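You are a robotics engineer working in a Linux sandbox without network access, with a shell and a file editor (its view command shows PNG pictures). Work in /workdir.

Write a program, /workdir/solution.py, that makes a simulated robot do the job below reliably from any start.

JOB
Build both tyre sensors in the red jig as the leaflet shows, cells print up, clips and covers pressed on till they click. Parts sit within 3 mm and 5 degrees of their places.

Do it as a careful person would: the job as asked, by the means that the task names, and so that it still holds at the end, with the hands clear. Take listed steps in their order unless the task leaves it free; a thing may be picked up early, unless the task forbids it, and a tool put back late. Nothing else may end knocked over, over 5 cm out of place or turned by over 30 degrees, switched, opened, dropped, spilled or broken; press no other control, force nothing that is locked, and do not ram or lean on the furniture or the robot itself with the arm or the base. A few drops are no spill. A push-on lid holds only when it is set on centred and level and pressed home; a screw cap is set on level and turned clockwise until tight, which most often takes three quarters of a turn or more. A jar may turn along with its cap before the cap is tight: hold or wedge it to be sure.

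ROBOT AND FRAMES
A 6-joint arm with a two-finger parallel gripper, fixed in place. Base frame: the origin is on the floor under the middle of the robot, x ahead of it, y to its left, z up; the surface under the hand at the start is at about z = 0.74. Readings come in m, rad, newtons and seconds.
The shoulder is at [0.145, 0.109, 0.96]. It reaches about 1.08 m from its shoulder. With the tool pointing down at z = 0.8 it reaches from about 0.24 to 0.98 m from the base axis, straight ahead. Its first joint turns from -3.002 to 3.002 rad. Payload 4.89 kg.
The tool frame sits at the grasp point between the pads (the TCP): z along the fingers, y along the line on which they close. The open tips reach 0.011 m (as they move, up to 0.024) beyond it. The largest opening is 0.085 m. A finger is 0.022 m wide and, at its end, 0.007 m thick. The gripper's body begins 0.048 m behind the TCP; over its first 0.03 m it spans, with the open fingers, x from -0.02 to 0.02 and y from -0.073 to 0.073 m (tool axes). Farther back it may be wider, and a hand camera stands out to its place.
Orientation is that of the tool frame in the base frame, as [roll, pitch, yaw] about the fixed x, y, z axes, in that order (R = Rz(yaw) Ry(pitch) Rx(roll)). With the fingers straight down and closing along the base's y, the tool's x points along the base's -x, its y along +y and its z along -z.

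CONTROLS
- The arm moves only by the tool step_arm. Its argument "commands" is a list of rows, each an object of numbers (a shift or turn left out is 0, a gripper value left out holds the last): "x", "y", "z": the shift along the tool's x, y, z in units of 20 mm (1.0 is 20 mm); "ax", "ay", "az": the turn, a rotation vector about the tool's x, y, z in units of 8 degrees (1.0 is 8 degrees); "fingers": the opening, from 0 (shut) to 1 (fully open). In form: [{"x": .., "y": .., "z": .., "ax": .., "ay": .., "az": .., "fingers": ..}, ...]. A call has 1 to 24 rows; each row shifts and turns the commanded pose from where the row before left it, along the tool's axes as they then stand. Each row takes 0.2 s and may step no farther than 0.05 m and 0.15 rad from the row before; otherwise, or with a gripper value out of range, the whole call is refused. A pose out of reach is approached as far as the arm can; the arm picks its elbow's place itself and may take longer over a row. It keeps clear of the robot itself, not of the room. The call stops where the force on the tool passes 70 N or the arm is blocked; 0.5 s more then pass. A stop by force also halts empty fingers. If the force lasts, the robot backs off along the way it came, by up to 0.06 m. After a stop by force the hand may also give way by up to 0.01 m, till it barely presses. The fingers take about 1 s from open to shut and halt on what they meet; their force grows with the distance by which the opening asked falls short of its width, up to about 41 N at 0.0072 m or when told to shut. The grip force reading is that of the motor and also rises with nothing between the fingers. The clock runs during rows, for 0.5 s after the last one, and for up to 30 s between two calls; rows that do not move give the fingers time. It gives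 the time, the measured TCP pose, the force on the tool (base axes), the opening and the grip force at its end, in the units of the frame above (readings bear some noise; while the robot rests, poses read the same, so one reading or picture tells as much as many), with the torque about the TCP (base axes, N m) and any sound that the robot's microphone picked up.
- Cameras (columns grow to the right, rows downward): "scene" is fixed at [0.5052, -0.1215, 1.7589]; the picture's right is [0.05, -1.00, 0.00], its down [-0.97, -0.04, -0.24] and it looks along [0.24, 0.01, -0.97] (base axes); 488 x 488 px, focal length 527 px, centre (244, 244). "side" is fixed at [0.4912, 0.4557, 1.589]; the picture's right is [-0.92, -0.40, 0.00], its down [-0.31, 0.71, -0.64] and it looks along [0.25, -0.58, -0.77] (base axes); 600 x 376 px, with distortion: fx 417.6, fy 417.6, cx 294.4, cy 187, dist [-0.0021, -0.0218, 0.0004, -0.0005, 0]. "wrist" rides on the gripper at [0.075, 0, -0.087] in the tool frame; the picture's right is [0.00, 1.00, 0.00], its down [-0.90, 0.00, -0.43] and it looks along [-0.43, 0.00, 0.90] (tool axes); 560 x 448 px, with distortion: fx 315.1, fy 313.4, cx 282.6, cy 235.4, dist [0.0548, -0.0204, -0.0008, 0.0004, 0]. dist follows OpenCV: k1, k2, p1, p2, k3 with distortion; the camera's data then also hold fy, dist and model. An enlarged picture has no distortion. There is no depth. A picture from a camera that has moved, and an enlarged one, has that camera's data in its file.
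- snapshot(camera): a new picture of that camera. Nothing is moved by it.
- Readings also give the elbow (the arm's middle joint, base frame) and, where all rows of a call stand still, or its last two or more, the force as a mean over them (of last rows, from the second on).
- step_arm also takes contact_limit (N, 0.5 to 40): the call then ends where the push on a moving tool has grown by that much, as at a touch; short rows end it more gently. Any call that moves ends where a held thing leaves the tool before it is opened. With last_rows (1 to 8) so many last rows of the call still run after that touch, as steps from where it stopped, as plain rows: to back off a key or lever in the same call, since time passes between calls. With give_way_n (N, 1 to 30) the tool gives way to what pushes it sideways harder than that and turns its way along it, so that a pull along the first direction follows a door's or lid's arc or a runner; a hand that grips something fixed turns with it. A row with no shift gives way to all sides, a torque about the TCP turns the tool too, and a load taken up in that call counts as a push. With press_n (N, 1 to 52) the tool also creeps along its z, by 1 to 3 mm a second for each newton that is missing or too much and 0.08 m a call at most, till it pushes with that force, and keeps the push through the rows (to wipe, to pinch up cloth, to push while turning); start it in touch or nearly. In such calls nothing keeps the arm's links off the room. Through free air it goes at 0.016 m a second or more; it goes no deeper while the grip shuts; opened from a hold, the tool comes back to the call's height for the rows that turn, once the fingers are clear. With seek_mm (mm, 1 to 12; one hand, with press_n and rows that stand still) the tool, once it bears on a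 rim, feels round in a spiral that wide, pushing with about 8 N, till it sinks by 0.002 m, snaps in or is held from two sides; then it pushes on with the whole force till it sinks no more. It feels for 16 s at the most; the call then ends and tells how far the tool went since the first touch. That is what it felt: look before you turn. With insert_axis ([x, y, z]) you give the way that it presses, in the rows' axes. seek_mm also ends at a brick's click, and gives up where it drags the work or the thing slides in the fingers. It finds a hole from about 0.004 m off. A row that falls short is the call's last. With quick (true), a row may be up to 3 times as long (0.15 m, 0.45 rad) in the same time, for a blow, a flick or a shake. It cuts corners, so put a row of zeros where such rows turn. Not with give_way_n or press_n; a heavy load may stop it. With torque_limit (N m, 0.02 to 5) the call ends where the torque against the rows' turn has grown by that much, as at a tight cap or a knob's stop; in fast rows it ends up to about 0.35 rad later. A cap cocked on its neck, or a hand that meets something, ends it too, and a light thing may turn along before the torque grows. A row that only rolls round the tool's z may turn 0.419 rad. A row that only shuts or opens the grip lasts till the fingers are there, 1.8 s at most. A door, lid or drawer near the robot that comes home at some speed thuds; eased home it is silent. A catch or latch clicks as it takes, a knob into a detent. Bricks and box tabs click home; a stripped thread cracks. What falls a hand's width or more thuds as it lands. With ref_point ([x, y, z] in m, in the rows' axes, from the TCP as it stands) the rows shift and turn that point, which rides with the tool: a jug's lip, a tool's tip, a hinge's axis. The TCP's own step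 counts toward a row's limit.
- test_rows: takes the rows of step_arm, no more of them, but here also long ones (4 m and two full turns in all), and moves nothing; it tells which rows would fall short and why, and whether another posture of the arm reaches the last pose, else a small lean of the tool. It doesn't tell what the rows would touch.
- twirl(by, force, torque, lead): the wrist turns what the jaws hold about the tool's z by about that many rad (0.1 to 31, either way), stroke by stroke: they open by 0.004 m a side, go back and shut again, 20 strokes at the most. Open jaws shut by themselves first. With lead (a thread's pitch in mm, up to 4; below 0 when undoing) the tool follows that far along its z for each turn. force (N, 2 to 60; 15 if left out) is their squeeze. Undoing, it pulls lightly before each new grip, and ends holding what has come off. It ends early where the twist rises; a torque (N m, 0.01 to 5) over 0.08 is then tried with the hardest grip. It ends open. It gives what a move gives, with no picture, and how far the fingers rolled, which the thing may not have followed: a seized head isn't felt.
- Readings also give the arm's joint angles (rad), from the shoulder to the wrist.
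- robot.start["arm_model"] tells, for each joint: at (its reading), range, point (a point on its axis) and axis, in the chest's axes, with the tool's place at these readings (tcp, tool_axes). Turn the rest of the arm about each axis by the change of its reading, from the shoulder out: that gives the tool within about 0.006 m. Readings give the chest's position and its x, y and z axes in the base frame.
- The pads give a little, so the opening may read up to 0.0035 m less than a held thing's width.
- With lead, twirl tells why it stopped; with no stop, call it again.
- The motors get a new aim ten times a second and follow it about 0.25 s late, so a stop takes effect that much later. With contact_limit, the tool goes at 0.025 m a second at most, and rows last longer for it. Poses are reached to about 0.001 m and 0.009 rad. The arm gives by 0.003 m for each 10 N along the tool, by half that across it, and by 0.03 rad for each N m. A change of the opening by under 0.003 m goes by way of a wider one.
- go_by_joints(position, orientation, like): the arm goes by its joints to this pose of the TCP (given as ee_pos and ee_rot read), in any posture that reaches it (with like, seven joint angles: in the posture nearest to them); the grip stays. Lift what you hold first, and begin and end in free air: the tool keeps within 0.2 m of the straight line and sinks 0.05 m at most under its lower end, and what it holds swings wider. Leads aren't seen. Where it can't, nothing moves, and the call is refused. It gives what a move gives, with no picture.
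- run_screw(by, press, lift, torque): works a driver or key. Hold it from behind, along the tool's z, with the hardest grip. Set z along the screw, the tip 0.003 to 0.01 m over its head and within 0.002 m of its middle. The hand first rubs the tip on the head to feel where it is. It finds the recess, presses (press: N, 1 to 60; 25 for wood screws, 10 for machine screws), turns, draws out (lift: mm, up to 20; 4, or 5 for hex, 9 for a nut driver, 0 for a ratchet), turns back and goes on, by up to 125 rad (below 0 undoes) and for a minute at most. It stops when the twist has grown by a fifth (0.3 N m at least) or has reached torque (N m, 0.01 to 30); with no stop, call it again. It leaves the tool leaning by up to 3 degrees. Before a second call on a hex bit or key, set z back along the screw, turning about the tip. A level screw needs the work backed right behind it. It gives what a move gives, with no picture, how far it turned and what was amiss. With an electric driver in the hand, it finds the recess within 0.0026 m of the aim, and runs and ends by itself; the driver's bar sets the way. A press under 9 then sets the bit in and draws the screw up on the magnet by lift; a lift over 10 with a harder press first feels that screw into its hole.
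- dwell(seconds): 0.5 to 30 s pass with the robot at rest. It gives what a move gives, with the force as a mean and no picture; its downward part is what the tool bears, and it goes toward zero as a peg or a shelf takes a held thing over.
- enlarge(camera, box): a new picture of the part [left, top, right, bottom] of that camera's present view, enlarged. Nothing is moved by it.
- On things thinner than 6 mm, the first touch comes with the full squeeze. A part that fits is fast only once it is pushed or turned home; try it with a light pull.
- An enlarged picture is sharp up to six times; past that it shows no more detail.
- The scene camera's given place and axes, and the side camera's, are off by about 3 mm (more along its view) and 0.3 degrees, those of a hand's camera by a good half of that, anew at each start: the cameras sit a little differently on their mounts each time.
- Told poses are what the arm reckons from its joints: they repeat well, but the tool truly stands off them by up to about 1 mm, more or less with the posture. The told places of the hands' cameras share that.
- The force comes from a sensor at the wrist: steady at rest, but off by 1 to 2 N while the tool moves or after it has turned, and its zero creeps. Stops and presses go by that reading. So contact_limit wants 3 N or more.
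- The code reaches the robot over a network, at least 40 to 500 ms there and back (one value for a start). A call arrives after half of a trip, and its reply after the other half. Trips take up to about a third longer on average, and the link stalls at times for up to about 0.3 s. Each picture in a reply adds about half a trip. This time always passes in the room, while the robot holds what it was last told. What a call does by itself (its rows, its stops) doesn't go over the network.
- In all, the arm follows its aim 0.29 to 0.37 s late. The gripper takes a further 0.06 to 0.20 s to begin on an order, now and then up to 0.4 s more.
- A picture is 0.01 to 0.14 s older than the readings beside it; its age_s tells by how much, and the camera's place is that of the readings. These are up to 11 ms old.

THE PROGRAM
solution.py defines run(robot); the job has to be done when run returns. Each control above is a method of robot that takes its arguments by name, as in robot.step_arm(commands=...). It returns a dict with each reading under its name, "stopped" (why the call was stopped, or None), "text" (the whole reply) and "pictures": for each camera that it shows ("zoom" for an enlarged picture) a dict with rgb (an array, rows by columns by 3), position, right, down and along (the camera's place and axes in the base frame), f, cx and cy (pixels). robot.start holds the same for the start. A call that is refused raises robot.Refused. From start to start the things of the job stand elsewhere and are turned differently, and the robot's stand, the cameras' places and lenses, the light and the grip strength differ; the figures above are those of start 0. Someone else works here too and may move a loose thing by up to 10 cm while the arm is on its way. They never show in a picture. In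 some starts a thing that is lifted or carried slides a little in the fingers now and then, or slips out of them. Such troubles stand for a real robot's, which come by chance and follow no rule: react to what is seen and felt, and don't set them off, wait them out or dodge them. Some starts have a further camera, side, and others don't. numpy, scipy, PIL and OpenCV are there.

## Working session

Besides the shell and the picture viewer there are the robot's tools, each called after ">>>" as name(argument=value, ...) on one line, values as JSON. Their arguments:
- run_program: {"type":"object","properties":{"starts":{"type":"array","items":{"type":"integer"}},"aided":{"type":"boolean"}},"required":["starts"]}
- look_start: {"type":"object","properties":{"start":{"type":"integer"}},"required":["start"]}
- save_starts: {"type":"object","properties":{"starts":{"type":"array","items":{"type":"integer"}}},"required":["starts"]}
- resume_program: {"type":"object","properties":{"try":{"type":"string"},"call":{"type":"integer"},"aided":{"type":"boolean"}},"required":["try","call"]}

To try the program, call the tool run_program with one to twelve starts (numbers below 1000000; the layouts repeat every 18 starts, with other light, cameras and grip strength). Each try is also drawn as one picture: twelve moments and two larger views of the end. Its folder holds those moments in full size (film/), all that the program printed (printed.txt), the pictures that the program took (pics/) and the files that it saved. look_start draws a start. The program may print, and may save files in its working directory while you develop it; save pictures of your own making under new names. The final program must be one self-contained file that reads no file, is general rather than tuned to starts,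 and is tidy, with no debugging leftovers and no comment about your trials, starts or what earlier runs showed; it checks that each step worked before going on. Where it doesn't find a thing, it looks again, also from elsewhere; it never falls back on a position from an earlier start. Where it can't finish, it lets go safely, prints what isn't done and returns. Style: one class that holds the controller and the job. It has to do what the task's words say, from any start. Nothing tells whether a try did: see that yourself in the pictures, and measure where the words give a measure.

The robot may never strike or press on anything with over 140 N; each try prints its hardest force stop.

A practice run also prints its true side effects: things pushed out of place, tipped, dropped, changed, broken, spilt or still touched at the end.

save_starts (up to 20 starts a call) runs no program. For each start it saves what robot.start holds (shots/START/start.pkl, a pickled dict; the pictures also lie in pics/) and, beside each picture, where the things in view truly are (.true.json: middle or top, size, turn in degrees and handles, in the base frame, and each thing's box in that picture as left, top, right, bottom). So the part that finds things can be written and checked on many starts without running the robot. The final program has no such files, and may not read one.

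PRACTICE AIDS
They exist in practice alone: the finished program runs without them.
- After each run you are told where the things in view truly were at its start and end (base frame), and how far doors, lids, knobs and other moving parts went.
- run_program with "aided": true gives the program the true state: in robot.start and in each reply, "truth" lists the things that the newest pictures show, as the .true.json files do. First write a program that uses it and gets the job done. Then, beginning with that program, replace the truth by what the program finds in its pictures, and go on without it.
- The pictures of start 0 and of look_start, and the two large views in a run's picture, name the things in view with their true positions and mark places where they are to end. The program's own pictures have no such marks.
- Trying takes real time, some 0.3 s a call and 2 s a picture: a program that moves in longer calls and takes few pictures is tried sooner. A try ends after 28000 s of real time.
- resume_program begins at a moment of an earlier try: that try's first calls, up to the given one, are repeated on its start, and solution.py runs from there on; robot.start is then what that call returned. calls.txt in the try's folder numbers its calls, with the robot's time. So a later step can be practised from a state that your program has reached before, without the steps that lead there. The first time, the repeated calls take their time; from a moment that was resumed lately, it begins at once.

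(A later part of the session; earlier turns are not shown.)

```bash
cd /workdir && sed -n 520,1020p main.py
```

```text
        tall = self.named("leaflet")
        a, b = start[:3, 3], goal[:3, 3]
        inward = unit(np.r_[(self.arm.points[0] - (a + b) / 2)[:2], 0])
        spin = np.linalg.norm(difference(start, goal)[1]) if abs(ends[1, 5] - ends[0, 5]) < 2 else abs(ends[1, 5] - ends[0, 5])
        for detour in (0, 0.05, 0.1, 0.16, 0.24):
            count = int(max((np.linalg.norm(b - a) + 2 * detour) / 0.035, spin / 0.125)) + 1
            share = np.arange(1, count + 1)[:, None] / count
            poses = self.forward(ends[0] + share * (ends[1] - ends[0]))[0]
            poses[:, :3, 3] = a + share * (b - a) + detour * np.sin(np.pi * share) * inward
            poses = [self.raised(pose) for pose in poses[:-1]] + [goal]
            clear = all(self.room(form, pose @ place, tall, 0.02) > 0.008
                        for pose in poses[:-1] for form, place in self.moving_shapes())
            if clear and self.solve(poses, margin=0.15)[1].all():
                return poses
        raise Trouble("no free way")

    def rise(self):
        high = self.raised(self.tool)
        if high[2, 3] > self.tool[2, 3] + MM:
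            self.follow([shift(z=5) @ self.tool, high] if high[2, 3] > self.tool[2, 3] + 8 * MM else [high], step=15 * MM)

    def travel(self, goal):
        """Goes up, and over to the travelling height above a pose."""
        self.rise()
        self.go(*self.route(self.tool, self.raised(goal)))

    # ------------------------------------------------------------ pictures

    def view_of(self, camera, picture):
        axes = np.array([picture["right"], picture["down"], picture["along"]], float).T
        told = frame(picture["position"], Rotation.from_matrix(axes).as_matrix())
        rgb = np.asarray(picture["rgb"])
        return Record(camera=camera, rgb=rgb, told=told, pose=told @ self.corrections[camera], f=float(picture["f"]),
                      centre=np.array([picture["cx"], picture["cy"]], float), size=np.array(rgb.shape[1::-1]),
                      soft=cv2.GaussianBlur(np.sqrt(rgb.astype(np.float32) / 255), (0, 0), 0.9), edges=None, masks=None, screens=[])

    @staticmethod
    def project(view, points):
        local = apply(inv(view.pose), points)
        return view.centre + view.f * local[..., :2] / np.maximum(local[..., 2:], 1e-3)

    @staticmethod
    def on_level(view, pixels, z):
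        """Where the rays through some pixels meet a level plane."""
        pixels = np.asarray(pixels, float)
        rays = np.concatenate([(pixels - view.centre) / view.f, np.ones_like(pixels[..., :1])], -1) @ view.pose[:3, :3].T
        return view.pose[:3, 3] + rays * (z - view.pose[2, 3]) / np.minimum(rays[..., 2:], -0.05)

    def camera_now(self, camera):
        """The whole view of a camera, placed as it now stands."""
        whole = self.cameras[camera]
        whole.pose = (self.tool @ self.mount if camera == "wrist" else whole.told) @ self.corrections[camera]
        return whole

    def look(self, camera, points=None, margin=0.0):
        """An enlarged picture of some points with a margin round them, or of the whole view."""
        whole = self.camera_now(camera)
        middle, half = whole.size / 2, whole.size / 2
        if points is not None:
            pixels = self.project(whole, points)
            extra = margin * whole.f / np.linalg.norm(np.mean(points, 0) - whole.pose[:3, 3])
            low, high = pixels.min(0) - extra, pixels.max(0) + extra
            half = whole.size / 2 * np.clip(((high - low) / whole.size).max(), 1 / 6, 1)
            middle = np.clip((low + high) / 2, half, whole.size - half)
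        corners = [int(round(value)) for value in np.r_[middle - half, middle + half]]
        view = self.view_of(camera, self.robot.enlarge(camera=camera, box=corners)["pictures"]["zoom"])
        if camera == "wrist":
            self.tool = view.told @ inv(self.mount)
        view.screens = moved(hand(round(self.opening + 0.5 * bool(self.held))).solids[3:], self.tool)
        return view

    def screens(self, view, subject, *ignored):
        """The solids that may hide a point from a view."""
        solids = list(view.screens)
        for thing in self.things:
            form = KINDS[thing.name].shape
            pose = self.tool @ self.held.pose if self.held and thing is self.held.thing else thing.pose
            near = np.linalg.norm(apply(pose, form.middle) - subject) < form.radius + 0.07
            if near and thing.name in PARTS and not any(thing is other for other in ignored):
                solids += moved(form.screens, pose)
        return solids

    # ------------------------------------------------------------ fitting shapes to pictures

    def seen_edges(self, view, form, pose, screens, most=None):
        """The edge points of a shape that a view should show, their pixels and the normals there."""
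        eye = apply(inv(pose), view.pose[:3, 3])
        rays = unit(eye - form.points)
        left, right = (rays * form.left).sum(1), (rays * form.right).sum(1)
        sharp = (form.left * form.right).sum(1) < 0.9
        index = np.flatnonzero((np.maximum(left, right) > 0.02) & (sharp | (left * right < 0)))
        if most and len(index) > most:
            index = index[np.linspace(0, len(index) - 1, most).astype(int)]
        index = index[~hidden(form.points[index], eye, form.screens, -0.05 * MM)]
        points = apply(pose, form.points[index])
        pixels = self.project(view, points)
        shown = ((pixels > 4) & (pixels < view.size - 5)).all(1) & ~hidden(points, view.pose[:3, 3], screens, 0.4 * MM)
        along = unit(self.project(view, points + 0.1 * MM * form.tangents[index] @ pose[:3, :3].T) - pixels)
        return points[shown], pixels[shown], (along[:, ::-1] * [-1, 1])[shown]

    @staticmethod
    def edge_maps(view):
        """The thin edges of a picture, by strength, sorted into eight directions."""
        if view.edges is None:
            soft = cv2.GaussianBlur(view.soft, (0, 0), 0.8)
            dx, dy = (cv2.Sobel(soft, cv2.CV_32F, *order) / 8 for order in ((1, 0), (0, 1)))
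            xx, yy, xy = (dx * dx).sum(2), (dy * dy).sum(2), (dx * dy).sum(2)
            strength = np.sqrt((xx + yy + np.hypot(xx - yy, 2 * xy)) / 2)
            angle = np.arctan2(2 * xy, xx - yy) / 2
            v, u = np.indices(strength.shape, np.float32)
            ahead, behind = (cv2.remap(strength, u + way * np.cos(angle), v + way * np.sin(angle), cv2.INTER_LINEAR)
                             for way in (1.0, -1.0))
            view.grain = max(float(np.percentile(strength, 40)), 1e-3)
            thin = (strength >= np.maximum(ahead, behind)) * np.clip((strength / view.grain - 2) / 4, 0, 1)
            view.edges = [(thin * np.clip(1 + (np.cos(2 * angle - k * np.pi / 4) - 0.9) / 0.25, 0, 1)).astype(np.float32)
                          for k in range(8)]
        return view.edges

    def search(self, view, form, starts, offsets, tolerance, screens, keep=4):
        """Tries each start pose at each offset; gives the best poses whose edges lie on those of the picture."""
        reach = tolerance * view.f / np.linalg.norm(starts[0][:3, 3] - view.pose[:3, 3])
        spread = cv2.getStructuringElement(cv2.MORPH_ELLIPSE, (2 * max(1, round(reach * 0.8)) + 1,) * 2)
        maps = np.array([cv2.GaussianBlur(cv2.dilate(edges, spread), (0, 0), max(0.7, reach * 0.5))
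                         for edges in self.edge_maps(view)])
        results = []
        for start in starts:
            points, _, normals = self.seen_edges(view, form, start, screens, most=220)
            if len(points) < 15:
                continue
            direction = np.round(np.arctan2(normals[:, 1], normals[:, 0]) / (np.pi / 8)).astype(int) % 8
            pixels = np.clip(self.project(view, points + offsets[:, None]) + 0.5, 0, view.size - 1).astype(int)
            scores = maps[direction, pixels[..., 1], pixels[..., 0]].mean(1)
            results.append((scores.max(), frame(offsets[scores.argmax()]) @ start))
        best = []
        for _, pose in sorted(results, key=lambda result: -result[0]):
            if all(np.abs(apply(pose, form.points[::20]) - apply(other, form.points[::20])).max() > 4 * tolerance
                   for other in best):
                best.append(pose)
                if len(best) == keep:
                    break
        return best

    def measure_edges(self, view, form, pose, screens, reach):
        """For each edge point: how far off the picture's edge is (m), how clear it is, and which way; or None."""
        points, pixels, normals = self.seen_edges(view, form, pose, screens)
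        if len(points) < 10:
            return None
        self.edge_maps(view)
        local = apply(inv(view.pose), points)
        pixel = local[:, 2] / view.f
        width = max(reach / np.median(pixel), 2.5)
        steps = span(np.ceil(width) + 1.5, 0.5)
        profile = 0
        for aside in span(3, 1.5):
            spots = (pixels + aside * normals[:, ::-1] * [-1, 1])[:, None] + steps[:, None] * normals[:, None]
            profile = profile + cv2.remap(view.soft, spots.astype(np.float32), None, cv2.INTER_LINEAR,
                                          borderMode=cv2.BORDER_REPLICATE) / 5
        slope = np.linalg.norm(profile[:, 2:] - profile[:, :-2], axis=2)
        before, here, after = slope[:, :-2], slope[:, 1:-1], slope[:, 2:]
        clarity = np.clip((here / view.grain - 2) / 4, 0, 1) * ((here > after) & (here >= before))
        best = (clarity * here ** 0.3 * np.exp(-0.5 * (steps[2:-2] / width) ** 2 * 2)).argmax(1)
        before, here, after, clarity = (values[np.arange(len(best)), best] for values in (before, here, after, clarity))
        offset = steps[2:-2][best] + np.clip(0.25 * (before - after) / np.minimum(before - 2 * here + after, -1e-9), -0.5, 0.5)
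        across = np.c_[normals, -(normals * local[:, :2]).sum(1) / local[:, 2]] @ view.pose[:3, :3].T
        return Record(points=points, offset=offset * pixel, clarity=clarity, across=across, pixel=np.median(pixel))

    @staticmethod
    def weigh(edges, reach):
        """Neighbouring edge points err alike, so all of them count as only thirty measurements."""
        noise = max(0.2 * MM, 1.2 * edges.pixel)
        return edges.clarity / (1 + (edges.offset / max(0.4 * reach, edges.pixel)) ** 2) / noise ** 2 * 30 / len(edges.offset)

    def refine(self, view, form, pose, slack, screens, axes=EYE, prior=None):
        """Fits a pose to the edges of a picture; gives it with the share of its edges that were found.

        slack: how far it may be off the prior pose along and about the given axes (mm, degrees).
        """
        prior = pose if prior is None else prior
        stiffness = 1 / (np.array(slack) * np.repeat([MM, DEG], 3)) ** 2
        rotation = axes[:3, :3]
        for reach in np.array([1.0, 0.7, 0.5, 0.35, 0.25, 0.2, 0.2]) * MM:
            centre = apply(pose, form.middle)
            edges = self.measure_edges(view, form, pose, screens, reach)
            if edges is None:
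                return Record(pose=pose, quality=0.0)
            slopes = np.c_[edges.across @ rotation, np.cross(edges.points - centre, edges.across) @ rotation]
            strayed = np.r_[(centre - apply(prior, form.middle)) @ rotation,
                            Rotation.from_matrix(pose[:3, :3] @ prior[:3, :3].T).as_rotvec() @ rotation]
            weighted = slopes.T * self.weigh(edges, reach)
            step = np.linalg.solve(weighted @ slopes + np.diag(stiffness), weighted @ edges.offset - stiffness * strayed)
            pose = frame(rotation @ step[:3]) @ about(centre, rotation @ step[3:]) @ pose
        close = np.abs(edges.offset) < max(0.25 * MM, edges.pixel)
        return Record(pose=pose, quality=float(np.mean(np.minimum(1, 2 * edges.clarity) * close)))

    def fit_near(self, view, form, pose, reach, spin, slack, screens):
        """Fits a thing that stands within `reach` mm and `spin` degrees of a pose."""
        for step in (1.5, 0.5) if reach > 4 else (0.5,):
            centre = apply(pose, form.middle)
            angle = step * MM / np.linalg.norm(form.points - form.middle, axis=1).max() / DEG
            starts = [about(centre, [0, 0, value * DEG]) @ pose for value in span(spin, angle)]
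            offsets = grid(span(reach, step), span(reach, step))
            pose = (self.search(view, form, starts, offsets, 0.7 * step * MM, screens, keep=1) or [pose])[0]
            reach, spin = 1.5 * step, min(spin, 1.5 * angle)
        return self.refine(view, form, pose, slack, screens)

    def support(self, point):
        """The height on which a thing at this place would rest."""
        heights = np.linspace(0, 30, 61) * MM
        column = np.c_[np.tile(point[:2], (len(heights), 1)), self.bench + heights]
        filled = np.zeros(len(heights), bool)
        for thing in self.named("jig", "stand") + list(self.built.values()):
            local = apply(inv(thing.pose), column)
            for planes in KINDS[thing.name].shape.screens:
                filled |= (local @ planes[:, :3].T <= planes[:, 3] + 0.35 * MM).all(1)
        return self.bench + heights[filled].max(initial=0)

    def sighted(self, view, point, rise):
        """Where the line of sight through a point first comes within `rise` of something to rest on."""
        spots = self.on_level(view, self.project(view, point), self.bench + rise + np.arange(30, -1, -1)[:, None] * MM)
        spot = next(spot for spot in spots if self.support(spot) > spot[2] - rise - 0.9 * MM)
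        return self.on_level(view, self.project(view, point), self.support(spot) + rise)

    def identify(self, view, name, point, reach, ignored=None):
        """Finds how a thing lies, given its place within `reach` mm."""
        what = KINDS[name]
        form = what.shape
        screens = self.screens(view, point, ignored)
        height = self.support(point) if name in PARTS else self.bench
        step = float(np.clip(form.radius / MM / 16, 1.0, 3.0))
        angle = step * 1.3 * MM / form.radius / DEG
        offsets = grid(span(reach, step), span(reach, step))
        fits = []
        for rest in what.rests:
            round_one = name == "cell" and rest[2, 2] > 0.9
            starts = [frame([*point[:2], height]) @ turn("z", heading) @ rest
                      for heading in ([0] if round_one else np.arange(0, 360, angle))]
            for pose in self.search(view, form, starts, offsets, 0.8 * step * MM, screens, keep=3):
                if name in PARTS:
                    middle = apply(pose, form.middle)
                    pose = frame(self.sighted(view, middle, middle[2] - height) - middle) @ pose
                fits.append(self.fit_near(view, form, pose, min(4, 1.2 * step), 0 if round_one else angle,
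                                          (5, 5, 0.5, 0.5, 0.5, 5), screens))
                fits[-1].quality -= 0.03 * (rest is not what.rests[0])
        fits.sort(key=lambda fit: -fit.quality)
        if name in PARTS and view.camera == "wrist" and fits and fits[0].quality < self.SURE_FIT:
            fits += [self.fit_askew(view, form, fit.pose, screens) for fit in fits[:4]]
        return max(fits, key=lambda fit: fit.quality, default=Record(pose=None, quality=0.0))

    def fit_askew(self, view, form, pose, screens):
        """Fits a part that may lie tilted or on top of something, given a level pose that looks like it."""
        best = Record(pose=pose, quality=0.0)
        for tilt, spin, rises, step in ((36, 12, (-8, 0, 8), 12), (8, 4, (-3, 0, 3), 4)):
            centre = apply(pose, form.middle)
            ray = (view.pose[:3, 3] - centre) / (view.pose[2, 3] - centre[2])
            starts = [frame(ray * rise * MM) @ about(centre, np.array(angles) * DEG) @ pose
                      for rise in rises for angles in product(span(tilt, step), span(tilt, step), span(spin, step))]
            starts = [start for start in starts if apply(start, form.corners)[:, 2].min() > self.bench - 5 * MM]
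            offsets = grid(span(step / 3, step / 12), span(step / 3, step / 12))
            for found in self.search(view, form, starts, offsets, step / 10 * MM, screens) if starts else ():
                fit = self.refine(view, form, found, (5, 5, 5, 10, 10, 10), screens)
                fit.quality -= 0.06
                best = max(best, fit, key=lambda one: one.quality)
            pose = best.pose
        return best

    def brightness(self, view, pose, xs, ys, z):
        """Grey values at a grid of points on a part."""
        pixels = self.project(view, apply(pose, grid(xs, ys, [z]))).astype(np.float32)
        return cv2.remap(view.soft, pixels[None], None, cv2.INTER_LINEAR)[0].mean(1) ** 2

    def read_print(self, view, name, pose):
        """Turns a pose so that it agrees with the print on a cell or a cover, or with the slots in the stand."""
        if name not in ("cell", "cover", "stand") or pose[2, 2] ** 2 < 0.5:
            return pose
        middle = frame(KINDS[name].shape.middle)
        over, round_ = (middle @ turn(axis, 180) @ inv(middle) for axis in "xz")
        if name == "stand":
            ends = [self.brightness(view, pose, side * 54 + span(4, 0.5), (-23, -21, -19, 19, 21, 23), 12) for side in (1, -1)]
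            return pose if np.percentile(ends[0], 15) < np.percentile(ends[1], 15) else pose @ round_
        pose = pose if pose[2, 2] > 0 else pose @ over
        if name == "cell":
            face = self.brightness(view, pose, span(7.5, 0.25), span(7.5, 0.25), 5)
            return pose if np.mean(face < 0.72 * np.median(face)) > 0.02 else pose @ over
        upper, lower = (self.brightness(view, pose, span(24, 0.3), side * np.arange(0.5, 9, 0.3), 11) for side in (1, -1))
        if np.mean(np.r_[upper, lower] > 1.8 * np.median(np.r_[upper, lower])) < 0.04:
            return pose @ over
        return pose if upper.mean() > lower.mean() else pose @ round_

    # ------------------------------------------------------------ finding the things

    def named(self, *names):
        return [thing for thing in self.things if thing.name in names]

    def loose(self, name):
        return [thing for thing in self.named(name) if not thing.seated]

    @staticmethod
    def tones(view):
        logs = np.log(cv2.GaussianBlur(view.rgb.astype(np.float32), (0, 0), 0.7) + 6)
        return np.dstack([logs[..., 0] - logs[..., 1], logs[..., 2] - logs[..., 1], logs[..., 1]])

    def mat_tone(self, view):
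        """The tone of the green bench mat in the whole view of a camera."""
        tones = self.tones(view)
        greenish = (tones[..., 0] < -0.08) & (tones[..., 1] < 0.08)
        return np.median(tones[greenish], 0) if greenish.mean() > 0.02 else np.float32([-0.22, -0.14, 4.75])

    def tone_masks(self, view):
        """Sorts the pixels by their colour against that of the bench mat nearby, whatever the light."""
        if view.masks is None:
            tones = self.tones(view) - self.mat_tones[view.camera]
            mat = (np.abs(tones) < [0.13, 0.16, 0.7]).all(2).astype(np.float32)[..., None]
            sums = cv2.resize(np.dstack([tones * mat, mat]), None, fx=1 / 8, fy=1 / 8, interpolation=cv2.INTER_AREA)
            sums = cv2.GaussianBlur(sums, (0, 0), 4)
            tones -= cv2.resize(sums[..., :3] / (sums[..., 3:] + 0.01), tuple(map(int, view.size)))
            view.masks = {name: cv2.inRange(tones, low, high) for name, (low, high) in TONES.items()}
            plain = view.masks["mat"] | view.masks["red"] | view.masks["wood"]
            view.masks["other"] = cv2.morphologyEx(~plain, cv2.MORPH_OPEN, np.ones((3, 3), np.uint8))
        return view.masks

    def silhouette(self, view, points, grow=0.0):
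        mask = np.zeros(view.rgb.shape[:2], np.uint8)
        hull = cv2.convexHull(np.clip(self.project(view, points), -5000, 5000).astype(np.int32))
        cv2.fillConvexPoly(mask, hull, 255)
        width = 2 * grow * view.f / np.linalg.norm(np.mean(points, 0) - view.pose[:3, 3])
        cv2.polylines(mask, [hull], True, 255, int(np.clip(width, 1, 500)))
        return mask

    def arm_mask(self, view):
        """The pixels that the robot may cover."""
        mask = np.zeros(view.rgb.shape[:2], np.uint8)
        if view.camera == "wrist":
            v, u = np.indices(mask.shape)[:, ::4, ::4]
            points = self.on_level(view, np.c_[u.ravel(), v.ravel()], self.bench)
            covered = hidden(points, view.pose[:3, 3], view.screens, 3 * MM).reshape(u.shape)
            return cv2.resize(covered.astype(np.uint8) * 255, mask.shape[::-1], interpolation=cv2.INTER_NEAREST)
        joints = np.array(self.reply["joint angles"])[self.real_joints]
        places = self.forward(joints[None])[2][0]
        for pair in zip(places, places[1:]):
            mask |= self.silhouette(view, np.array(pair), 0.1)
        return mask | self.silhouette(view, apply(self.tool, hand(round(self.opening)).corners), 0.01)

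    def blobs(self, view, mask, height, smallest, largest, join=3 * MM):
        """Outlines, on the plane at a height over the bench, of the patches of a mask with an area in bounds (mm²)."""
        pixel = np.linalg.norm(self.on_level(view, view.size / 2, self.bench) - view.pose[:3, 3]) / view.f
        mask = cv2.morphologyEx(mask, cv2.MORPH_CLOSE, np.ones((2 * max(1, round(join / pixel / 2)) + 1,) * 2, np.uint8))
        found = []
        for contour in cv2.findContours(cv2.dilate(mask, np.ones((2, 2), np.uint8)), cv2.RETR_EXTERNAL, cv2.CHAIN_APPROX_NONE)[0]:
            points = self.on_level(view, contour[:, 0] - 0.5, self.bench + height)
            flat = (points[:, :2] / MM).astype(np.float32)
            area = cv2.contourArea(flat)
            if smallest < area < largest:
                middle, sides, _ = cv2.minAreaRect(flat)
                found.append(Record(points=points, area=area, sides=sorted(sides),
                                    middle=np.r_[np.array(middle) * MM, self.bench + height]))
        return sorted(found, key=lambda blob: -blob.area)

    def add(self, name, pose):
        self.things.append(Record(name=name, pose=pose, seated=False))
        return self.things[-1]

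    def forget(self, thing):
        self.things = [other for other in self.things if other is not thing]

    def lose(self, thing):
        """Forgets a part, but for the places near which it is likely to be."""
        self.forget(thing)
        self.built = {step: other for step, other in self.built.items() if other is not thing}
        self.hints = [(thing.name, point) for point in (middle_of(thing), *((self.jig.pose @ nest)[:3, 3] for nest in NESTS))]

    def missing(self, name):
        return len(self.named(name)) < (2 if name in PARTS else 1)

    def all_found(self):
        return not any(map(self.missing, KINDS))

    def find_furniture(self, view):
        """Finds the bench's outline, the jig, the parts stand and the leaflet, where they are not yet known."""
        masks = self.tone_masks(view)
        mats = [blob.points[:, :2] for blob in self.blobs(view, masks["mat"], 0, 2e4, 1e7)]
        if mats:
            known = [] if self.bench_outline is None else [self.bench_outline]
            self.bench_outline = cv2.convexHull(np.concatenate(mats + known).astype(np.float32))[:, 0]
        for name, length, width in (("jig", 240, 92), ("stand", 150, 84)):
            for blob in self.blobs(view, masks[KINDS[name].tone], 8 * MM, 0.4 * length * width, 1.5 * length * width, 8 * MM):
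                if self.missing(name) and np.allclose(blob.sides, (width, length), atol=25) and self.on_bench(blob.middle):
                    close = self.look(view.camera, blob.points, 15 * MM)
                    fit = self.identify(close, name, blob.middle, 15)
                    if fit.quality > self.POOR_FIT:
                        self.add(name, self.read_print(close, name, fit.pose))
        self.jig = next(iter(self.named("jig")), None)
        if self.jig and self.missing("leaflet"):
            self.find_leaflet(view, masks)

    def find_leaflet(self, view, masks):
        """The leaflet's foot is the long straight edge of the white sheet that is next to the jig."""
        sheets = self.blobs(view, masks["white"] & ~self.arm_mask(view), 0, 2e4, 1e7, 12 * MM)
        jig = self.jig.pose[:3, 3]
        feet = []
        for sheet in sheets:
            corners = cv2.approxPolyDP(cv2.convexHull(sheet.points[:, :2].astype(np.float32)), 0.006, True)[:, 0]
            feet += [(np.linalg.norm((a + b) / 2 - jig[:2]), a, b) for a, b in zip(corners, np.roll(corners, -1, 0))
                     if 0.38 < np.linalg.norm(b - a) < 0.46]
        if feet:
            distance, a, b = min(feet, key=lambda foot: foot[0])
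            back = unit(b - a)[::-1] * [1, -1]
            back = back if back @ (a - jig[:2]) > 0 else -back
            if distance < 0.35:
                self.add("leaflet", frame([*(a + b) / 2, self.bench]) @ turn("z", np.arctan2(back[1], back[0]) / DEG))

    def on_bench(self, point, margin=0.0):
        return self.bench_outline is not None and cv2.pointPolygonTest(
            self.bench_outline, (float(point[0]), float(point[1])), True) > margin

    def coverage(self, view, name, pose):
        """The share of a thing's outline that shows its colour."""
        place = self.silhouette(view, apply(pose, KINDS[name].shape.corners)) > 0
        return (self.tone_masks(view)[KINDS[name].tone][place] > 0).sum() / max(1, place.sum())

    def credible(self, view, name, fit, least):
        """Whether a fit is sure by its edges alone, or at least so good and of the right colour."""
        return fit.quality > self.SURE_FIT or (fit.quality > least and self.coverage(view, name, fit.pose) > 0.15)

    def find_parts(self, view, by_colour=True):
        """Adds the parts in a picture that are not yet known, going by their colours or else by any odd patch."""
        covered = self.arm_mask(view)
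        for thing in self.named("leaflet") if by_colour else self.named("leaflet", "jig"):
            covered |= self.silhouette(view, apply(thing.pose, KINDS[thing.name].shape.corners), 3 * MM)
        for name, (height, smallest, largest) in BLOB_SIZES.items():
            what = KINDS[name]
            mask = self.tone_masks(view)[what.tone if by_colour else "other"] & ~covered
            alike = [name] if by_colour and what.tone != "grey" else PARTS
            for blob in self.blobs(view, mask, height * MM, smallest if by_colour else max(smallest, 130), largest):
                if (self.missing(name) and not self.taken(blob.middle, *alike) and self.on_bench(blob.middle, 10 * MM)
                        and blob.sides[1] < 3 * what.shape.radius / MM):
                    self.examine(view.camera, name, blob.middle, 6 + 0.35 * what.shape.radius / MM)

    def taken(self, point, *names):
        """Whether a known thing of one of these names lies at a place."""
        return any(np.linalg.norm((middle_of(thing) - point)[:2]) < 0.6 * KINDS[thing.name].shape.radius
                   for thing in self.named(*names))

    def examine(self, camera, name, point, reach):
        """Takes a close picture of a place and adds the part of that name, if one lies within `reach` mm."""
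        if any(seen[:2] == (camera, name) and np.linalg.norm((seen[2] - point)[:2]) < 0.5 * reach * MM for seen in self.examined):
            return
        self.examined.append((camera, name, point))
        form = KINDS[name].shape
        view = self.look(camera, point[None], form.radius + reach * MM)
        fit = self.identify(view, name, self.sighted(view, point, 5 * MM), reach)
        if not self.credible(view, name, fit, self.POOR_FIT):
            return
        point = apply(fit.pose, form.middle)
        pose = self.read_print(view, name, fit.pose)
        if self.taken(point, name) or (name == "cover" and pose[2, 2] < 0 and self.is_shell(view, fit.pose)):
            return
        if fit.quality > self.FAIR_FIT:
            self.add(name, pose)
        elif camera != "wrist":
            self.hints.append((name, point))

    def is_shell(self, view, pose):
        """Whether the outline of a cover without print is that of a shell."""
        base = frame([*pose[:2, 3], self.support(pose[:3, 3])]) @ frame(rotation=level(pose)[:3, :3])
        fits = [self.fit_near(view, KINDS["shell"].shape, base @ turn("z", heading), 4, 2, (5, 5, 0.5, 0.5, 0.5, 5), view.screens)
                for heading in (0, 180)]
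        return max(fit.quality for fit in fits) > self.FAIR_FIT

    def viewpoint(self, point):
        """A tool pose from which the hand's camera overlooks a place."""
        spot = frame([*point[:2], self.bench + 15 * MM])
        tools = np.array([spot @ turn("z", heading) @ turn("y", lean) @ shift(z=65) @ DOWN
                          for heading in range(0, 360, 45) for lean in (0, -20, -40)])
        costs = self.posture_costs(tools)
        for index in np.argsort(costs)[:np.isfinite(costs).sum()]:
            if self.room(hand(FULL_OPENING), tools[index], self.named("leaflet"), 0.02) > 0.01:
                return tools[index]
        return None

    def search_near(self, name, point):
        """Searches the surroundings of a place for a part, with the hand's camera."""
        pose = self.viewpoint(point)
        if pose is not None:
            self.look_from(pose)
            self.find_parts(self.look("wrist"))
            if self.missing(name):
                self.examine("wrist", name, point, 50 if name == "cell" else 25)

    def look_from(self, pose):
        self.rise()
        self.set_fingers(FULL_OPENING)
        self.travel(pose)
        self.examined = []

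    def survey(self, camera):
        """Searches a camera's view, whole and then piece by piece, until all things are found."""
        view = self.look(camera)
        self.find_furniture(view)
        if not self.jig:
            return
        self.find_parts(view)
```

```bash
cd /workdir && sed -n 1020,1519p main.py
```

```text
        self.find_parts(view)
        areas = [apply(stand.pose, KINDS["stand"].shape.corners) for stand in self.named("stand")]
        for corner in product((0.3, 0.05, 0.55), repeat=2):
            areas.append(self.on_level(view, (np.array(corner) + [[0, 0], [0.4, 0.4]]) * view.size, self.bench))
        pieces = []
        for points in areas:
            if any(map(self.missing, PARTS)) and self.on_bench(points.mean(0), -0.05):
                pieces.append(self.look(camera, points, 10 * MM))
                self.find_parts(pieces[-1])
        for piece in pieces:
            self.find_parts(piece, by_colour=False)

    def lookout(self, reach, heading, height):
        """A pose of the hand, pointing down, given round the arm's base and over the bench."""
        base = self.arm.points[0]
        return frame([base[0], base[1], self.bench + height]) @ turn("z", heading) @ frame([reach, 0, 0]) @ DOWN

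    def find(self):
        """Looks, from ever more places, until all things are found."""
        rounds = [(self.fixed_cameras, None), (self.fixed_cameras, self.lookout(0.42, 45, 0.25))]
        rounds += [(["wrist"], self.lookout(0.66, heading, 0.2)) for heading in (0, -28, 28)]
        self.examined = []
        for cameras, pose in rounds:
            if pose is not None and not self.all_found():
                self.look_from(pose)
            for camera in cameras:
                if not self.all_found():
                    self.survey(camera)
            while self.hints:
                name, point = self.hints.pop(0)
                if self.missing(name) and not self.taken(point, name):
                    self.search_near(name, point)

    def stand_clear(self):
        """Takes the hand away from the work and out of the fixed cameras' view."""
        if self.held:
            self.put_away()
        self.look_from(self.lookout(0.42, -50, 0.25))

    # ------------------------------------------------------------ calibration

    def calibrate(self):
        """Learns where the hand's camera truly sits: it views the jig from several sides, then the fingers touch it."""
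        form = KINDS["jig"].shape
        views, pose, reach, rises = [], self.jig.pose, 12, (-5, 0, 5)
        for nest, heading in ((1, 0), (1, -90), (0, 90), (0, 0)):
            self.travel(frame((pose @ NESTS[nest])[:3, 3]) @ turn("z", heading) @ shift(z=55) @ DOWN)
            views.append(self.look("wrist", apply(pose @ NESTS[nest], ring(90, 50, 0)), 18 * MM))
            fit = max((self.fit_near(views[-1], form, shift(z=rise) @ pose, reach, 2, (5, 5, 6, 0.5, 0.5, 2), views[-1].screens)
                       for rise in rises), key=lambda one: one.quality)
            reach, rises = 6, (0,)
            if fit.quality < 0.4:
                raise Trouble("the jig is not where it seemed to be")
            views[-1].seen, pose = fit.pose, fit.pose
        pose, mount = self.reconcile(views, pose, self.mount @ self.corrections["wrist"])

        self.set_fingers(0)
        spot = frame((pose @ NESTS[0])[:3, 3]) @ turn("z", 90) @ DOWN @ shift(z=-tip(0))
        self.go(shift(z=9) @ spot)
        if not self.sink(spot[2, 3] - 8 * MM):
            raise Trouble("the fingers did not meet the jig")
        deeper = self.tool[2, 3] - spot[2, 3]
        self.rise()
        self.corrections["wrist"] = inv(self.mount) @ frame([0, 0, -deeper]) @ mount
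        self.settle_on(frame([0, 0, deeper]) @ pose)
        self.calibrated = True

    def reconcile(self, views, jig, mount):
        """The level pose of the jig and the camera's mount that best explain the edges in all views."""
        sights = []
        for view in views:
            edges = self.measure_edges(view, KINDS["jig"].shape, view.seen, view.screens, 0.2 * MM)
            found = apply(inv(view.pose), edges.points + edges.across * edges.offset[:, None])
            sights.append((view.told @ inv(self.mount), apply(inv(view.seen), edges.points), found,
                           edges.across @ view.pose[:3, :3], np.sqrt(self.weigh(edges, 0.2 * MM))))

        def poses(values):
            return (shift(*values[:3]) @ level(jig) @ turn("z", values[3]),
                    mount @ shift(*values[4:7]) @ turn("xyz", values[7:]))

        def misfit(values):
            errors = [values[2:3] / 6, values[4:] / [2, 2, 2, 0.25, 0.25, 0.25]]
            new_jig, new_mount = poses(values)
            for tool, points, found, across, weights in sights:
                local = apply(inv(tool @ new_mount) @ new_jig, points)
                errors.append(((local * found[:, 2:] / local[:, 2:] - found) * across).sum(1) * weights)
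            return np.concatenate(errors)

        return poses(least_squares(misfit, np.zeros(10)).x)

    def settle_on(self, jig):
        """Moves all that the fixed cameras saw, and their places, so that they agree with the measured jig."""
        change = jig @ inv(level(self.jig.pose))
        for thing in self.things:
            thing.pose = change @ thing.pose
        told = self.cameras["scene"].told
        self.corrections["scene"] = inv(told) @ change @ told @ self.corrections["scene"]
        self.jig.pose = jig
        self.bench = jig[2, 3]

    # ------------------------------------------------------------ choosing a grip

    def fits_between(self, name, grip, pose, others, clearance, spare):
        """Whether the fingers can close on, or open from, a part at a pose without meeting anything else."""
        tool = pose @ grip.pose
        for opening in (grip.width + 0.6, min(FULL_OPENING, grip.width + spare)):
            form = hand(opening)
            if apply(tool, form.corners)[:, 2].min() < self.bench + 0.8 * MM:
                return False
            if gap(form, tool, KINDS[name].shape, pose, MM) < 0 or self.room(form, tool, others, clearance) < clearance:
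                return False
        return self.room(form, tool, self.named("leaflet"), 0.01) > 0.008

    def posture_costs(self, tools):
        """What speaks against each of some tool poses; infinite where the arm cannot work there."""
        lean = slant(-tools[:, 2, 2])
        costs = np.full(len(tools), np.inf)
        upright = np.flatnonzero(lean < self.MAX_LEAN)
        if len(upright):
            joints, reached = self.solve(tools[upright])
            reached &= self.solve(shift(z=50) @ tools[upright])[1]
            reached &= self.forward(joints)[2][:, 2:5, 2].min(1) > self.bench + 0.11
            strain = 4 * np.maximum(0, 0.6 - joints[:, 2]) + 0.15 * np.abs(joints[:, 5]) + 3 * np.maximum(0, np.abs(joints[:, 5]) - 2.6)
            costs[upright] = np.where(reached, strain + (lean[upright] / 30) ** 2, np.inf)
        return costs

    def plan(self, thing, goals, seating):
        """The best grip that takes a part from where it lies to one of some poses, or None."""
        what = KINDS[thing.name]
        others = [other for other in self.things if other is not thing and other.name != "leaflet"]
        options = grips(thing.name)
        poses = np.array([grip.pose for grip in options])
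        picks = np.array([self.posture_costs(thing.pose @ twin @ poses) for twin in what.twins])
        useful = np.flatnonzero(np.isfinite(picks).any(0))
        puts = np.full((len(goals), len(options)), np.inf)
        drops = np.full(puts.shape, what.drop)
        for goal, put, drop in zip(goals, puts, drops):
            tools = goal @ poses[useful]
            if seating:
                put[useful] = slant(-tools[:, 2, 2]) / 8 - poses[useful, :3, 0] @ what.watch
            else:
                lowest = [(hand(options[index].width).corners @ tool[2, :3]).min() + tool[2, 3] for index, tool in zip(useful, tools)]
                drop[useful] = np.maximum(0, (self.bench - np.array(lowest)) / MM + 1.5)
                put[useful] = np.where(drop[useful] < 28, drop[useful] / 6 + askew(thing.name, goal) / 25, np.inf)
                tools[:, 2, 3] += drop[useful] * MM
            put[useful] += self.posture_costs(tools)
        costs = np.array([grip.cost for grip in options]) + picks[:, None] + puts
        order = zip(*np.unravel_index(np.argsort(costs, axis=None)[:np.isfinite(costs).sum()], costs.shape))

        @lru_cache(maxsize=None)
        def can_put(goal, index):
            above = shift(z=drops[goal, index]) @ goals[goal]
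            return self.fits_between(thing.name, options[index], above, others, 0.3 * MM, 5)

        @lru_cache(maxsize=None)
        def pick_room(twin, index):
            """The widest spare opening (mm) with which the fingers reach the part, and what a narrow one costs."""
            found = None
            for clearance, spare, penalty in ((0.3 * MM, 3, 4), (1.0 * MM, 5, 1.5), (2 * MM, 9, 0)):
                if not self.fits_between(thing.name, options[index], thing.pose @ what.twins[twin], others, clearance, spare):
                    break
                found = spare, penalty
            return found

        best = None
        for twin, goal, index in order:
            if best and costs[twin, goal, index] > best.cost:
                break
            if pick_room(twin, index) and can_put(goal, index):
                spare, penalty = pick_room(twin, index)
                if best is None or costs[twin, goal, index] + penalty < best.cost:
                    best = Record(grip=options[index], twin=what.twins[twin], goal=goals[goal], drop=drops[goal, index],
                                  spare=spare, seating=seating, cost=costs[twin, goal, index] + penalty)
        return best

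    def free_spot(self, thing):
        """The nearest place on the bench with room all round and well within reach."""
        spots = self.arm.points[0] * [1, 1, 0] + grid(np.arange(400, 800, 20), span(500, 20), [self.bench / MM])
        radius = np.linalg.norm((spots - self.arm.points[0])[:, :2], axis=1)
        spots = np.array([spot for spot in spots[(radius > 0.5) & (radius < 0.76)] if self.on_bench(spot, 0.06)])
        edges = np.concatenate([apply(other.pose, KINDS[other.name].shape.points[::5])
                                for other in self.things if other is not thing])
        free = np.array([np.linalg.norm(edges[:, :2] - spot[:2], axis=1).min() for spot in spots])
        return spots[np.argmin(np.linalg.norm(spots - thing.pose[:3, 3], axis=1) + 10 * np.maximum(0, 0.1 - free))]

    def choose(self, thing, seat):
        """A plan that seats a part or, where that cannot be done well, lays it down in a better way; or None."""
        what = KINDS[thing.name]
        direct = None if seat is None else self.plan(thing, [seat], True)
        if direct and direct.cost < min(grip.cost for grip in grips(thing.name)) + 7:
            return direct
        spot = self.free_spot(thing)
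        off = askew(thing.name, thing.pose)
        if direct and off < 10 and np.linalg.norm((spot - middle_of(thing))[:2]) < 35 * MM:
            return direct
        halfway = [rest for rest in what.rests[1:] if askew(thing.name, rest) < off - 30]
        for attitudes in (what.rests[:1] + (what.tipping if off > 30 else []), halfway):
            goals = [frame(spot) @ turn("z", heading) @ attitude for heading in range(0, 360, 60) for attitude in attitudes]
            detour = self.plan(thing, goals, False) if goals else None
            if detour:
                return direct if direct and direct.cost < detour.cost + 3 else detour
        return direct

    # ------------------------------------------------------------ picking up

    def measure_lying(self, thing):
        """Measures a part with the hand's camera; forgets it if it is not there."""
        form = KINDS[thing.name].shape
        view = self.look("wrist", apply(thing.pose, form.corners), 10 * MM)
        centre = apply(thing.pose, form.middle)
        screens = self.screens(view, centre, thing)
        spin = 0 if len(KINDS[thing.name].twins) > 1 else 8
        fit = self.fit_near(view, form, thing.pose, 7, spin, (5, 5, 0.4, 0.5, 0.5, 5 if spin else 0.1), screens)
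        if fit.quality < self.SURE_FIT:
            fit = max(fit, self.identify(view, thing.name, centre, 12, thing), key=lambda one: one.quality)
        if not self.credible(view, thing.name, fit, self.FAIR_FIT):
            self.lose(thing)
            raise Trouble(f"the {thing.name} is not where it was")
        thing.pose = self.read_print(view, thing.name, fit.pose)

    def pick(self, thing, seat):
        """Grips a part and lifts it; gives the plan for it."""
        plan = self.choose(thing, seat)
        for _ in range(4):
            above = thing.pose @ plan.twin @ plan.grip.pose if plan else self.viewpoint(middle_of(thing))
            if above is None:
                raise Trouble(f"the {thing.name} is out of reach")
            self.rise()
            self.set_fingers(max(plan.grip.width + 9, 45) if plan else FULL_OPENING)
            self.travel(above)
            self.measure_lying(thing)
            plan = self.choose(thing, seat)
            if plan is None:
                raise Trouble(f"no way to grip the {thing.name}")
            way, rotvec = difference(above, thing.pose @ plan.twin @ plan.grip.pose)
            if np.linalg.norm(rotvec) < 20 * DEG and np.linalg.norm(way) < 30 * MM:
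                break
        thing.pose = thing.pose @ plan.twin
        grasp = thing.pose @ plan.grip.pose
        self.set_fingers(plan.grip.width + plan.spare)
        self.travel(grasp)
        self.go(shift(z=16) @ grasp, step=15 * MM)
        self.settle(shift(z=14) @ grasp, [0, 0, tip(plan.grip.width) * MM])
        if self.sink(grasp[2, 3] - 0.2 * MM, 5.0) and self.tool[2, 3] > grasp[2, 3] + 1.2 * MM:
            raise Trouble(f"the fingers met something on the way to the {thing.name}")
        self.set_fingers(0)
        if not -4.5 < self.opening - plan.grip.width < 2.5:
            self.set_fingers(max(self.opening, plan.grip.width) + plan.spare)
            raise Trouble(f"the fingers missed the {thing.name}")
        pose = inv(self.tool) @ thing.pose
        pose[1, 3] = inv(plan.grip.pose)[1, 3]
        self.held = Record(thing=thing, pose=pose, width=plan.grip.width)
        self.rise()
        return plan

    def measure_held(self, view):
        """Measures how the part now sits in the fingers."""
        name = self.held.thing.name
        form = KINDS[name].shape
        expected = self.tool @ self.held.pose
        pinch = apply(self.tool, [0, 0, (tip(self.held.width) - 2) * MM])
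        slack = (3, 0.7, 0.5, 1, 5, 0.1 if len(KINDS[name].twins) > 1 else 2)
        best = None
        for reach, step, swing in ((1.5, 0.5, 4), (7, 1.0, 40)):
            angle = step * MM / form.radius / DEG
            starts = [about(pinch, self.tool[:3, 1] * value * DEG) @ expected for value in span(swing, angle)]
            offsets = grid(span(reach, step), span(0.6, 0.6), span(0.7 * reach, step)) @ self.tool[:3, :3].T
            for pose in self.search(view, form, starts, offsets, 0.7 * step * MM, view.screens, keep=3):
                fit = self.refine(view, form, pose, slack, view.screens, self.tool, expected if reach < 2 else None)
                best = fit if best is None or fit.quality > best.quality else best
            if best and best.quality > self.SURE_FIT:
                break
            slack = (3, 0.7, 3, *slack[3:])
        if best is None or best.quality < 0.45:
            raise Trouble(f"the {name} cannot be made out in the fingers")
        self.held.pose = inv(self.tool) @ best.pose

    # ------------------------------------------------------------ putting down

    def seat(self, name, nest):
        """Where a part belongs."""
        shell = self.built.get(("shell", nest)) if name != "shell" else None
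        return (shell.pose if shell else self.jig.pose @ NESTS[nest]) @ KINDS[name].seat

    def measure_jig(self, view, nest):
        """Measures the jig, and the shell in one of its nests, as the arm in this posture sees them."""
        members = [thing for thing in self.things if thing.seated]
        shell = self.built.get(("shell", nest))
        shown = [self.jig] + ([shell] if shell else [])
        form = combined([(KINDS[thing.name].shape, inv(self.jig.pose) @ thing.pose) for thing in shown])
        form.middle = NESTS[nest][:3, 3]
        screens = self.screens(view, apply(self.jig.pose, form.middle), *shown)
        fit = self.fit_near(view, form, self.jig.pose, 1.5, 0, (1, 1, 0.6, 0.05, 0.05, 0.2), screens)
        if fit.quality > self.POOR_FIT:
            change = fit.pose @ inv(self.jig.pose)
            for thing in [self.jig] + members:
                thing.pose = change @ thing.pose
        if shell:
            fit = self.refine(view, KINDS["shell"].shape, shell.pose, (0.2, 0.2, 0.05, 0.05, 0.05, 0.3), screens)
            if fit.quality > self.FAIR_FIT:
                shell.pose = fit.pose

    def line_up(self, name, nest):
        """Measures the held part and its seat in one picture; gives the tool pose that would seat it."""
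        form = KINDS[name].shape
        seat = self.seat(name, nest)
        points = np.r_[apply(self.tool @ self.held.pose, form.corners), apply(seat, form.corners),
                       apply(seat, circle(44, 0))]
        view = self.look("wrist", points, 6 * MM)
        self.measure_held(view)
        self.measure_jig(view, nest)
        return self.seat(name, nest) @ inv(self.held.pose)

    def let_go(self):
        held, self.held = self.held, None
        held.thing.pose = self.tool @ held.pose
        self.set_fingers(held.width + 5)
        self.rise()

    def lay_down(self, plan):
        """Lays the held part on the bench, to be gripped anew, and looks how it came to lie."""
        thing = self.held.thing
        goal = shift(z=plan.drop) @ plan.goal @ plan.grip.pose
        self.travel(goal)
        self.go(shift(z=12) @ goal, step=15 * MM)
        self.sink(goal[2, 3] - (0 if plan.drop > 2 else 3 * MM))
        self.let_go()
        self.lose(thing)
        self.search_near(*self.hints.pop(0))
        if self.missing(thing.name):
            raise Trouble(f"the {thing.name} did not stay where it was laid")

    def put_away(self):
        """Lays the held part down on a free place, as it hangs in the fingers."""
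        thing = self.held.thing
        self.rise()
        thing.pose = self.tool @ self.held.pose
        way = self.free_spot(thing) - middle_of(thing)
        self.travel(frame(way * [1, 1, 0]) @ self.tool)
        self.sink(self.bench)
        self.let_go()
        self.lose(thing)

    def headroom(self, goal):
        """How far above a tool pose the fingers come to rest on the jig or its parts."""
        for height in np.arange(0, 8, 0.25):
            if self.room(hand(self.held.width), shift(z=height) @ goal, [self.jig, *self.built.values()], MM) > 0:
                return height * MM
        return np.inf

    def insert(self, name, nest):
        """Lowers the held part into its seat, and aims anew if it meets a rim; tells whether it clicked."""
        what = KINDS[name]
        clicks = self.clicks
        self.travel(self.seat(name, nest) @ inv(self.held.pose))
        goal = self.line_up(name, nest)
        self.go(self.raised(goal), step=15 * MM)
        for feel in (False, True, True):
            self.go(shift(z=what.lead + 4) @ goal, step=15 * MM)
            goal = self.line_up(name, nest)
            lowest = goal[2, 3] + self.headroom(goal)
            self.settle(shift(z=what.lead + 1.5) @ goal, apply(self.held.pose, [0, 0, 0]))
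            self.sink(goal[2, 3] - 3 * MM)
            if feel and self.clicks == clicks and self.tool[2, 3] > lowest + 1.1 * MM:
                self.press(15.0 if what.clicks else 8.0, seek_mm=3)
            elif what.clicks:
                self.press(15.0)
            if self.clicks > clicks or self.tool[2, 3] < lowest + 1.1 * MM:
                self.let_go()
                return self.clicks > clicks
        raise Trouble(f"the {name} does not go into its seat")

    def press_home(self, name, nest):
        """Presses a clip or a cover with the tips of the shut fingers; tells whether it clicked."""
        clicks = self.clicks
        top = self.seat(name, nest) @ frame([0, 0, KINDS[name].shape.high[2]]) @ DOWN @ shift(z=-tip(0))
        tools = np.array([top, top @ turn("z", 180)])
        top = tools[np.argmin(self.posture_costs(tools))]
        self.set_fingers(0)
        self.travel(top)
        self.go(shift(z=8) @ top, step=15 * MM)
        self.sink(top[2, 3] - 3 * MM)
        for force in (25.0, 45.0):
            if self.clicks == clicks:
                self.press(force)
        self.rise()
        return self.clicks > clicks

    def sits(self, view, thing, nest):
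        """Measures a part in a picture of its nest; tells whether it is in its seat."""
        form = KINDS[thing.name].shape
        seat = self.seat(thing.name, nest)
        spin = 0 if thing.name == "cell" else 4
        fit = self.fit_near(view, form, seat, 2.5, spin, (1, 1, 1, 3, 3, 3 if spin else 0.1),
                            self.screens(view, seat[:3, 3], thing))
        thing.pose = self.read_print(view, thing.name, fit.pose) if thing.name == "cell" else fit.pose
        return fit.quality > self.FAIR_FIT and self.is_in(thing, seat)

    @staticmethod
    def is_in(thing, seat, slack=1.0):
        """Whether a part, as last seen, is in a seat."""
        way, rotvec = difference(seat, thing.pose)
        return (np.linalg.norm(way[:2]) < 2.2 * MM * slack and abs(way[2]) < 1.0 * MM * slack
                and slant(thing.pose[2, 2]) < 3 * slack and (thing.name == "cell" or abs(rotvec[2]) < 4.5 * DEG * slack))

    def check(self, thing, nest):
        """Looks at a part that was let go in its seat, from a second side if in doubt; tells whether it sits."""
        shell = self.seat("shell", nest)
        points = apply(shell, KINDS["shell"].shape.corners if thing.name == "shell" else ring(92, 50, 5))
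        self.set_fingers(FULL_OPENING if thing.name == "cover" else 60)
        for second in (False, True):
            if second:
                tools = np.array([shell @ turn("z", heading) @ shift(z=45) @ DOWN for heading in (45, 135, 225, 315)])
                self.travel(tools[np.argmin(self.posture_costs(tools))])
            view = self.look("wrist", points, 4 * MM)
            thing.pose = self.seat(thing.name, nest)
            self.measure_jig(view, nest)
            if self.sits(view, thing, nest):
                return True
        return False

    # ------------------------------------------------------------ the job

    def under_valve(self, nest):
        """The loose parts that the valve of a shell in this nest would keep the fingers from."""
        valve = apply(self.seat("shell", nest), [0, 57 * MM, 0])
        return [thing for name in PARTS[1:] for thing in self.loose(name)
                if np.linalg.norm((apply(thing.pose, KINDS[name].shape.points) - valve)[:, :2], axis=1).min() < 30 * MM]

    def place(self, name, nest):
        """One try at a step of the leaflet; it may go into moving a part to where it can be gripped better."""
        if name == "shell" and self.under_valve(nest):
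            self.lay_down(self.pick(self.under_valve(nest)[0], None))
            return
        if not self.loose(name):
            raise Trouble(f"no {name} was found")
        seat = self.seat(name, nest)
        thing = min(self.loose(name), key=lambda other: (self.room(KINDS[name].shape, other.pose, [self.jig], 1.0) // 0.01,
                                                         np.linalg.norm(other.pose[:3, 3] - seat[:3, 3])))
        clicked = False
        if not self.is_in(thing, seat, 2.0):
            plan = self.pick(thing, seat)
            if not plan.seating:
                self.lay_down(plan)
                return
            clicked = self.insert(name, nest)
        if KINDS[name].clicks and not clicked:
            clicked = self.press_home(name, nest)
        if not self.check(thing, nest):
            if not clicked:
                self.lose(thing)
                raise Trouble(f"the {name} does not sit right")
            thing.pose = self.seat(name, nest)
        thing.seated, thing.doubtful = True, KINDS[name].clicks and not clicked
        self.built[name, nest] = thing

    def take_stock(self):
        """Finds anew everything that is loose."""
        if self.calibrated:
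            self.stand_clear()
        self.things = [thing for thing in self.things if thing.seated or (thing is self.jig and self.calibrated)]
        self.jig = next(iter(self.named("jig")), None)
        self.find()
        if not self.jig:
            raise Trouble("the jig was not found")
        if not self.calibrated:
            self.calibrate()

    def undone(self):
        return [step for step in STEPS if step not in self.built]

    def run(self):
        tries = Counter()
        fresh = False
        while self.undone() and tries[self.undone()[0]] < self.TRIES:
            name, nest = self.undone()[0]
            tries[name, nest] += 1
            try:
                if not fresh:
                    self.take_stock()
                    fresh = True
                self.place(name, nest)
            except (Trouble, self.robot.Refused) as trouble:
                print(f"{name} {nest + 1}: {trouble}")
                fresh = False
        self.finish()

    def finish(self):
        """Leaves the hand empty and clear of the work, and tells what is not done."""
        try:
            self.stand_clear()
        except (Trouble, self.robot.Refused) as trouble:
            print(f"While clearing the hand: {trouble}")
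        undone = [f"{name} {nest + 1}" for name, nest in self.undone()]
        undone += [f"the click of {name} {nest + 1}" for (name, nest), thing in self.built.items() if thing.doubtful]
        print("Not done: " + ", ".join(undone) if undone else "Both sensors are built.")


def run(robot):
    SensorBuilder(robot).run()
```

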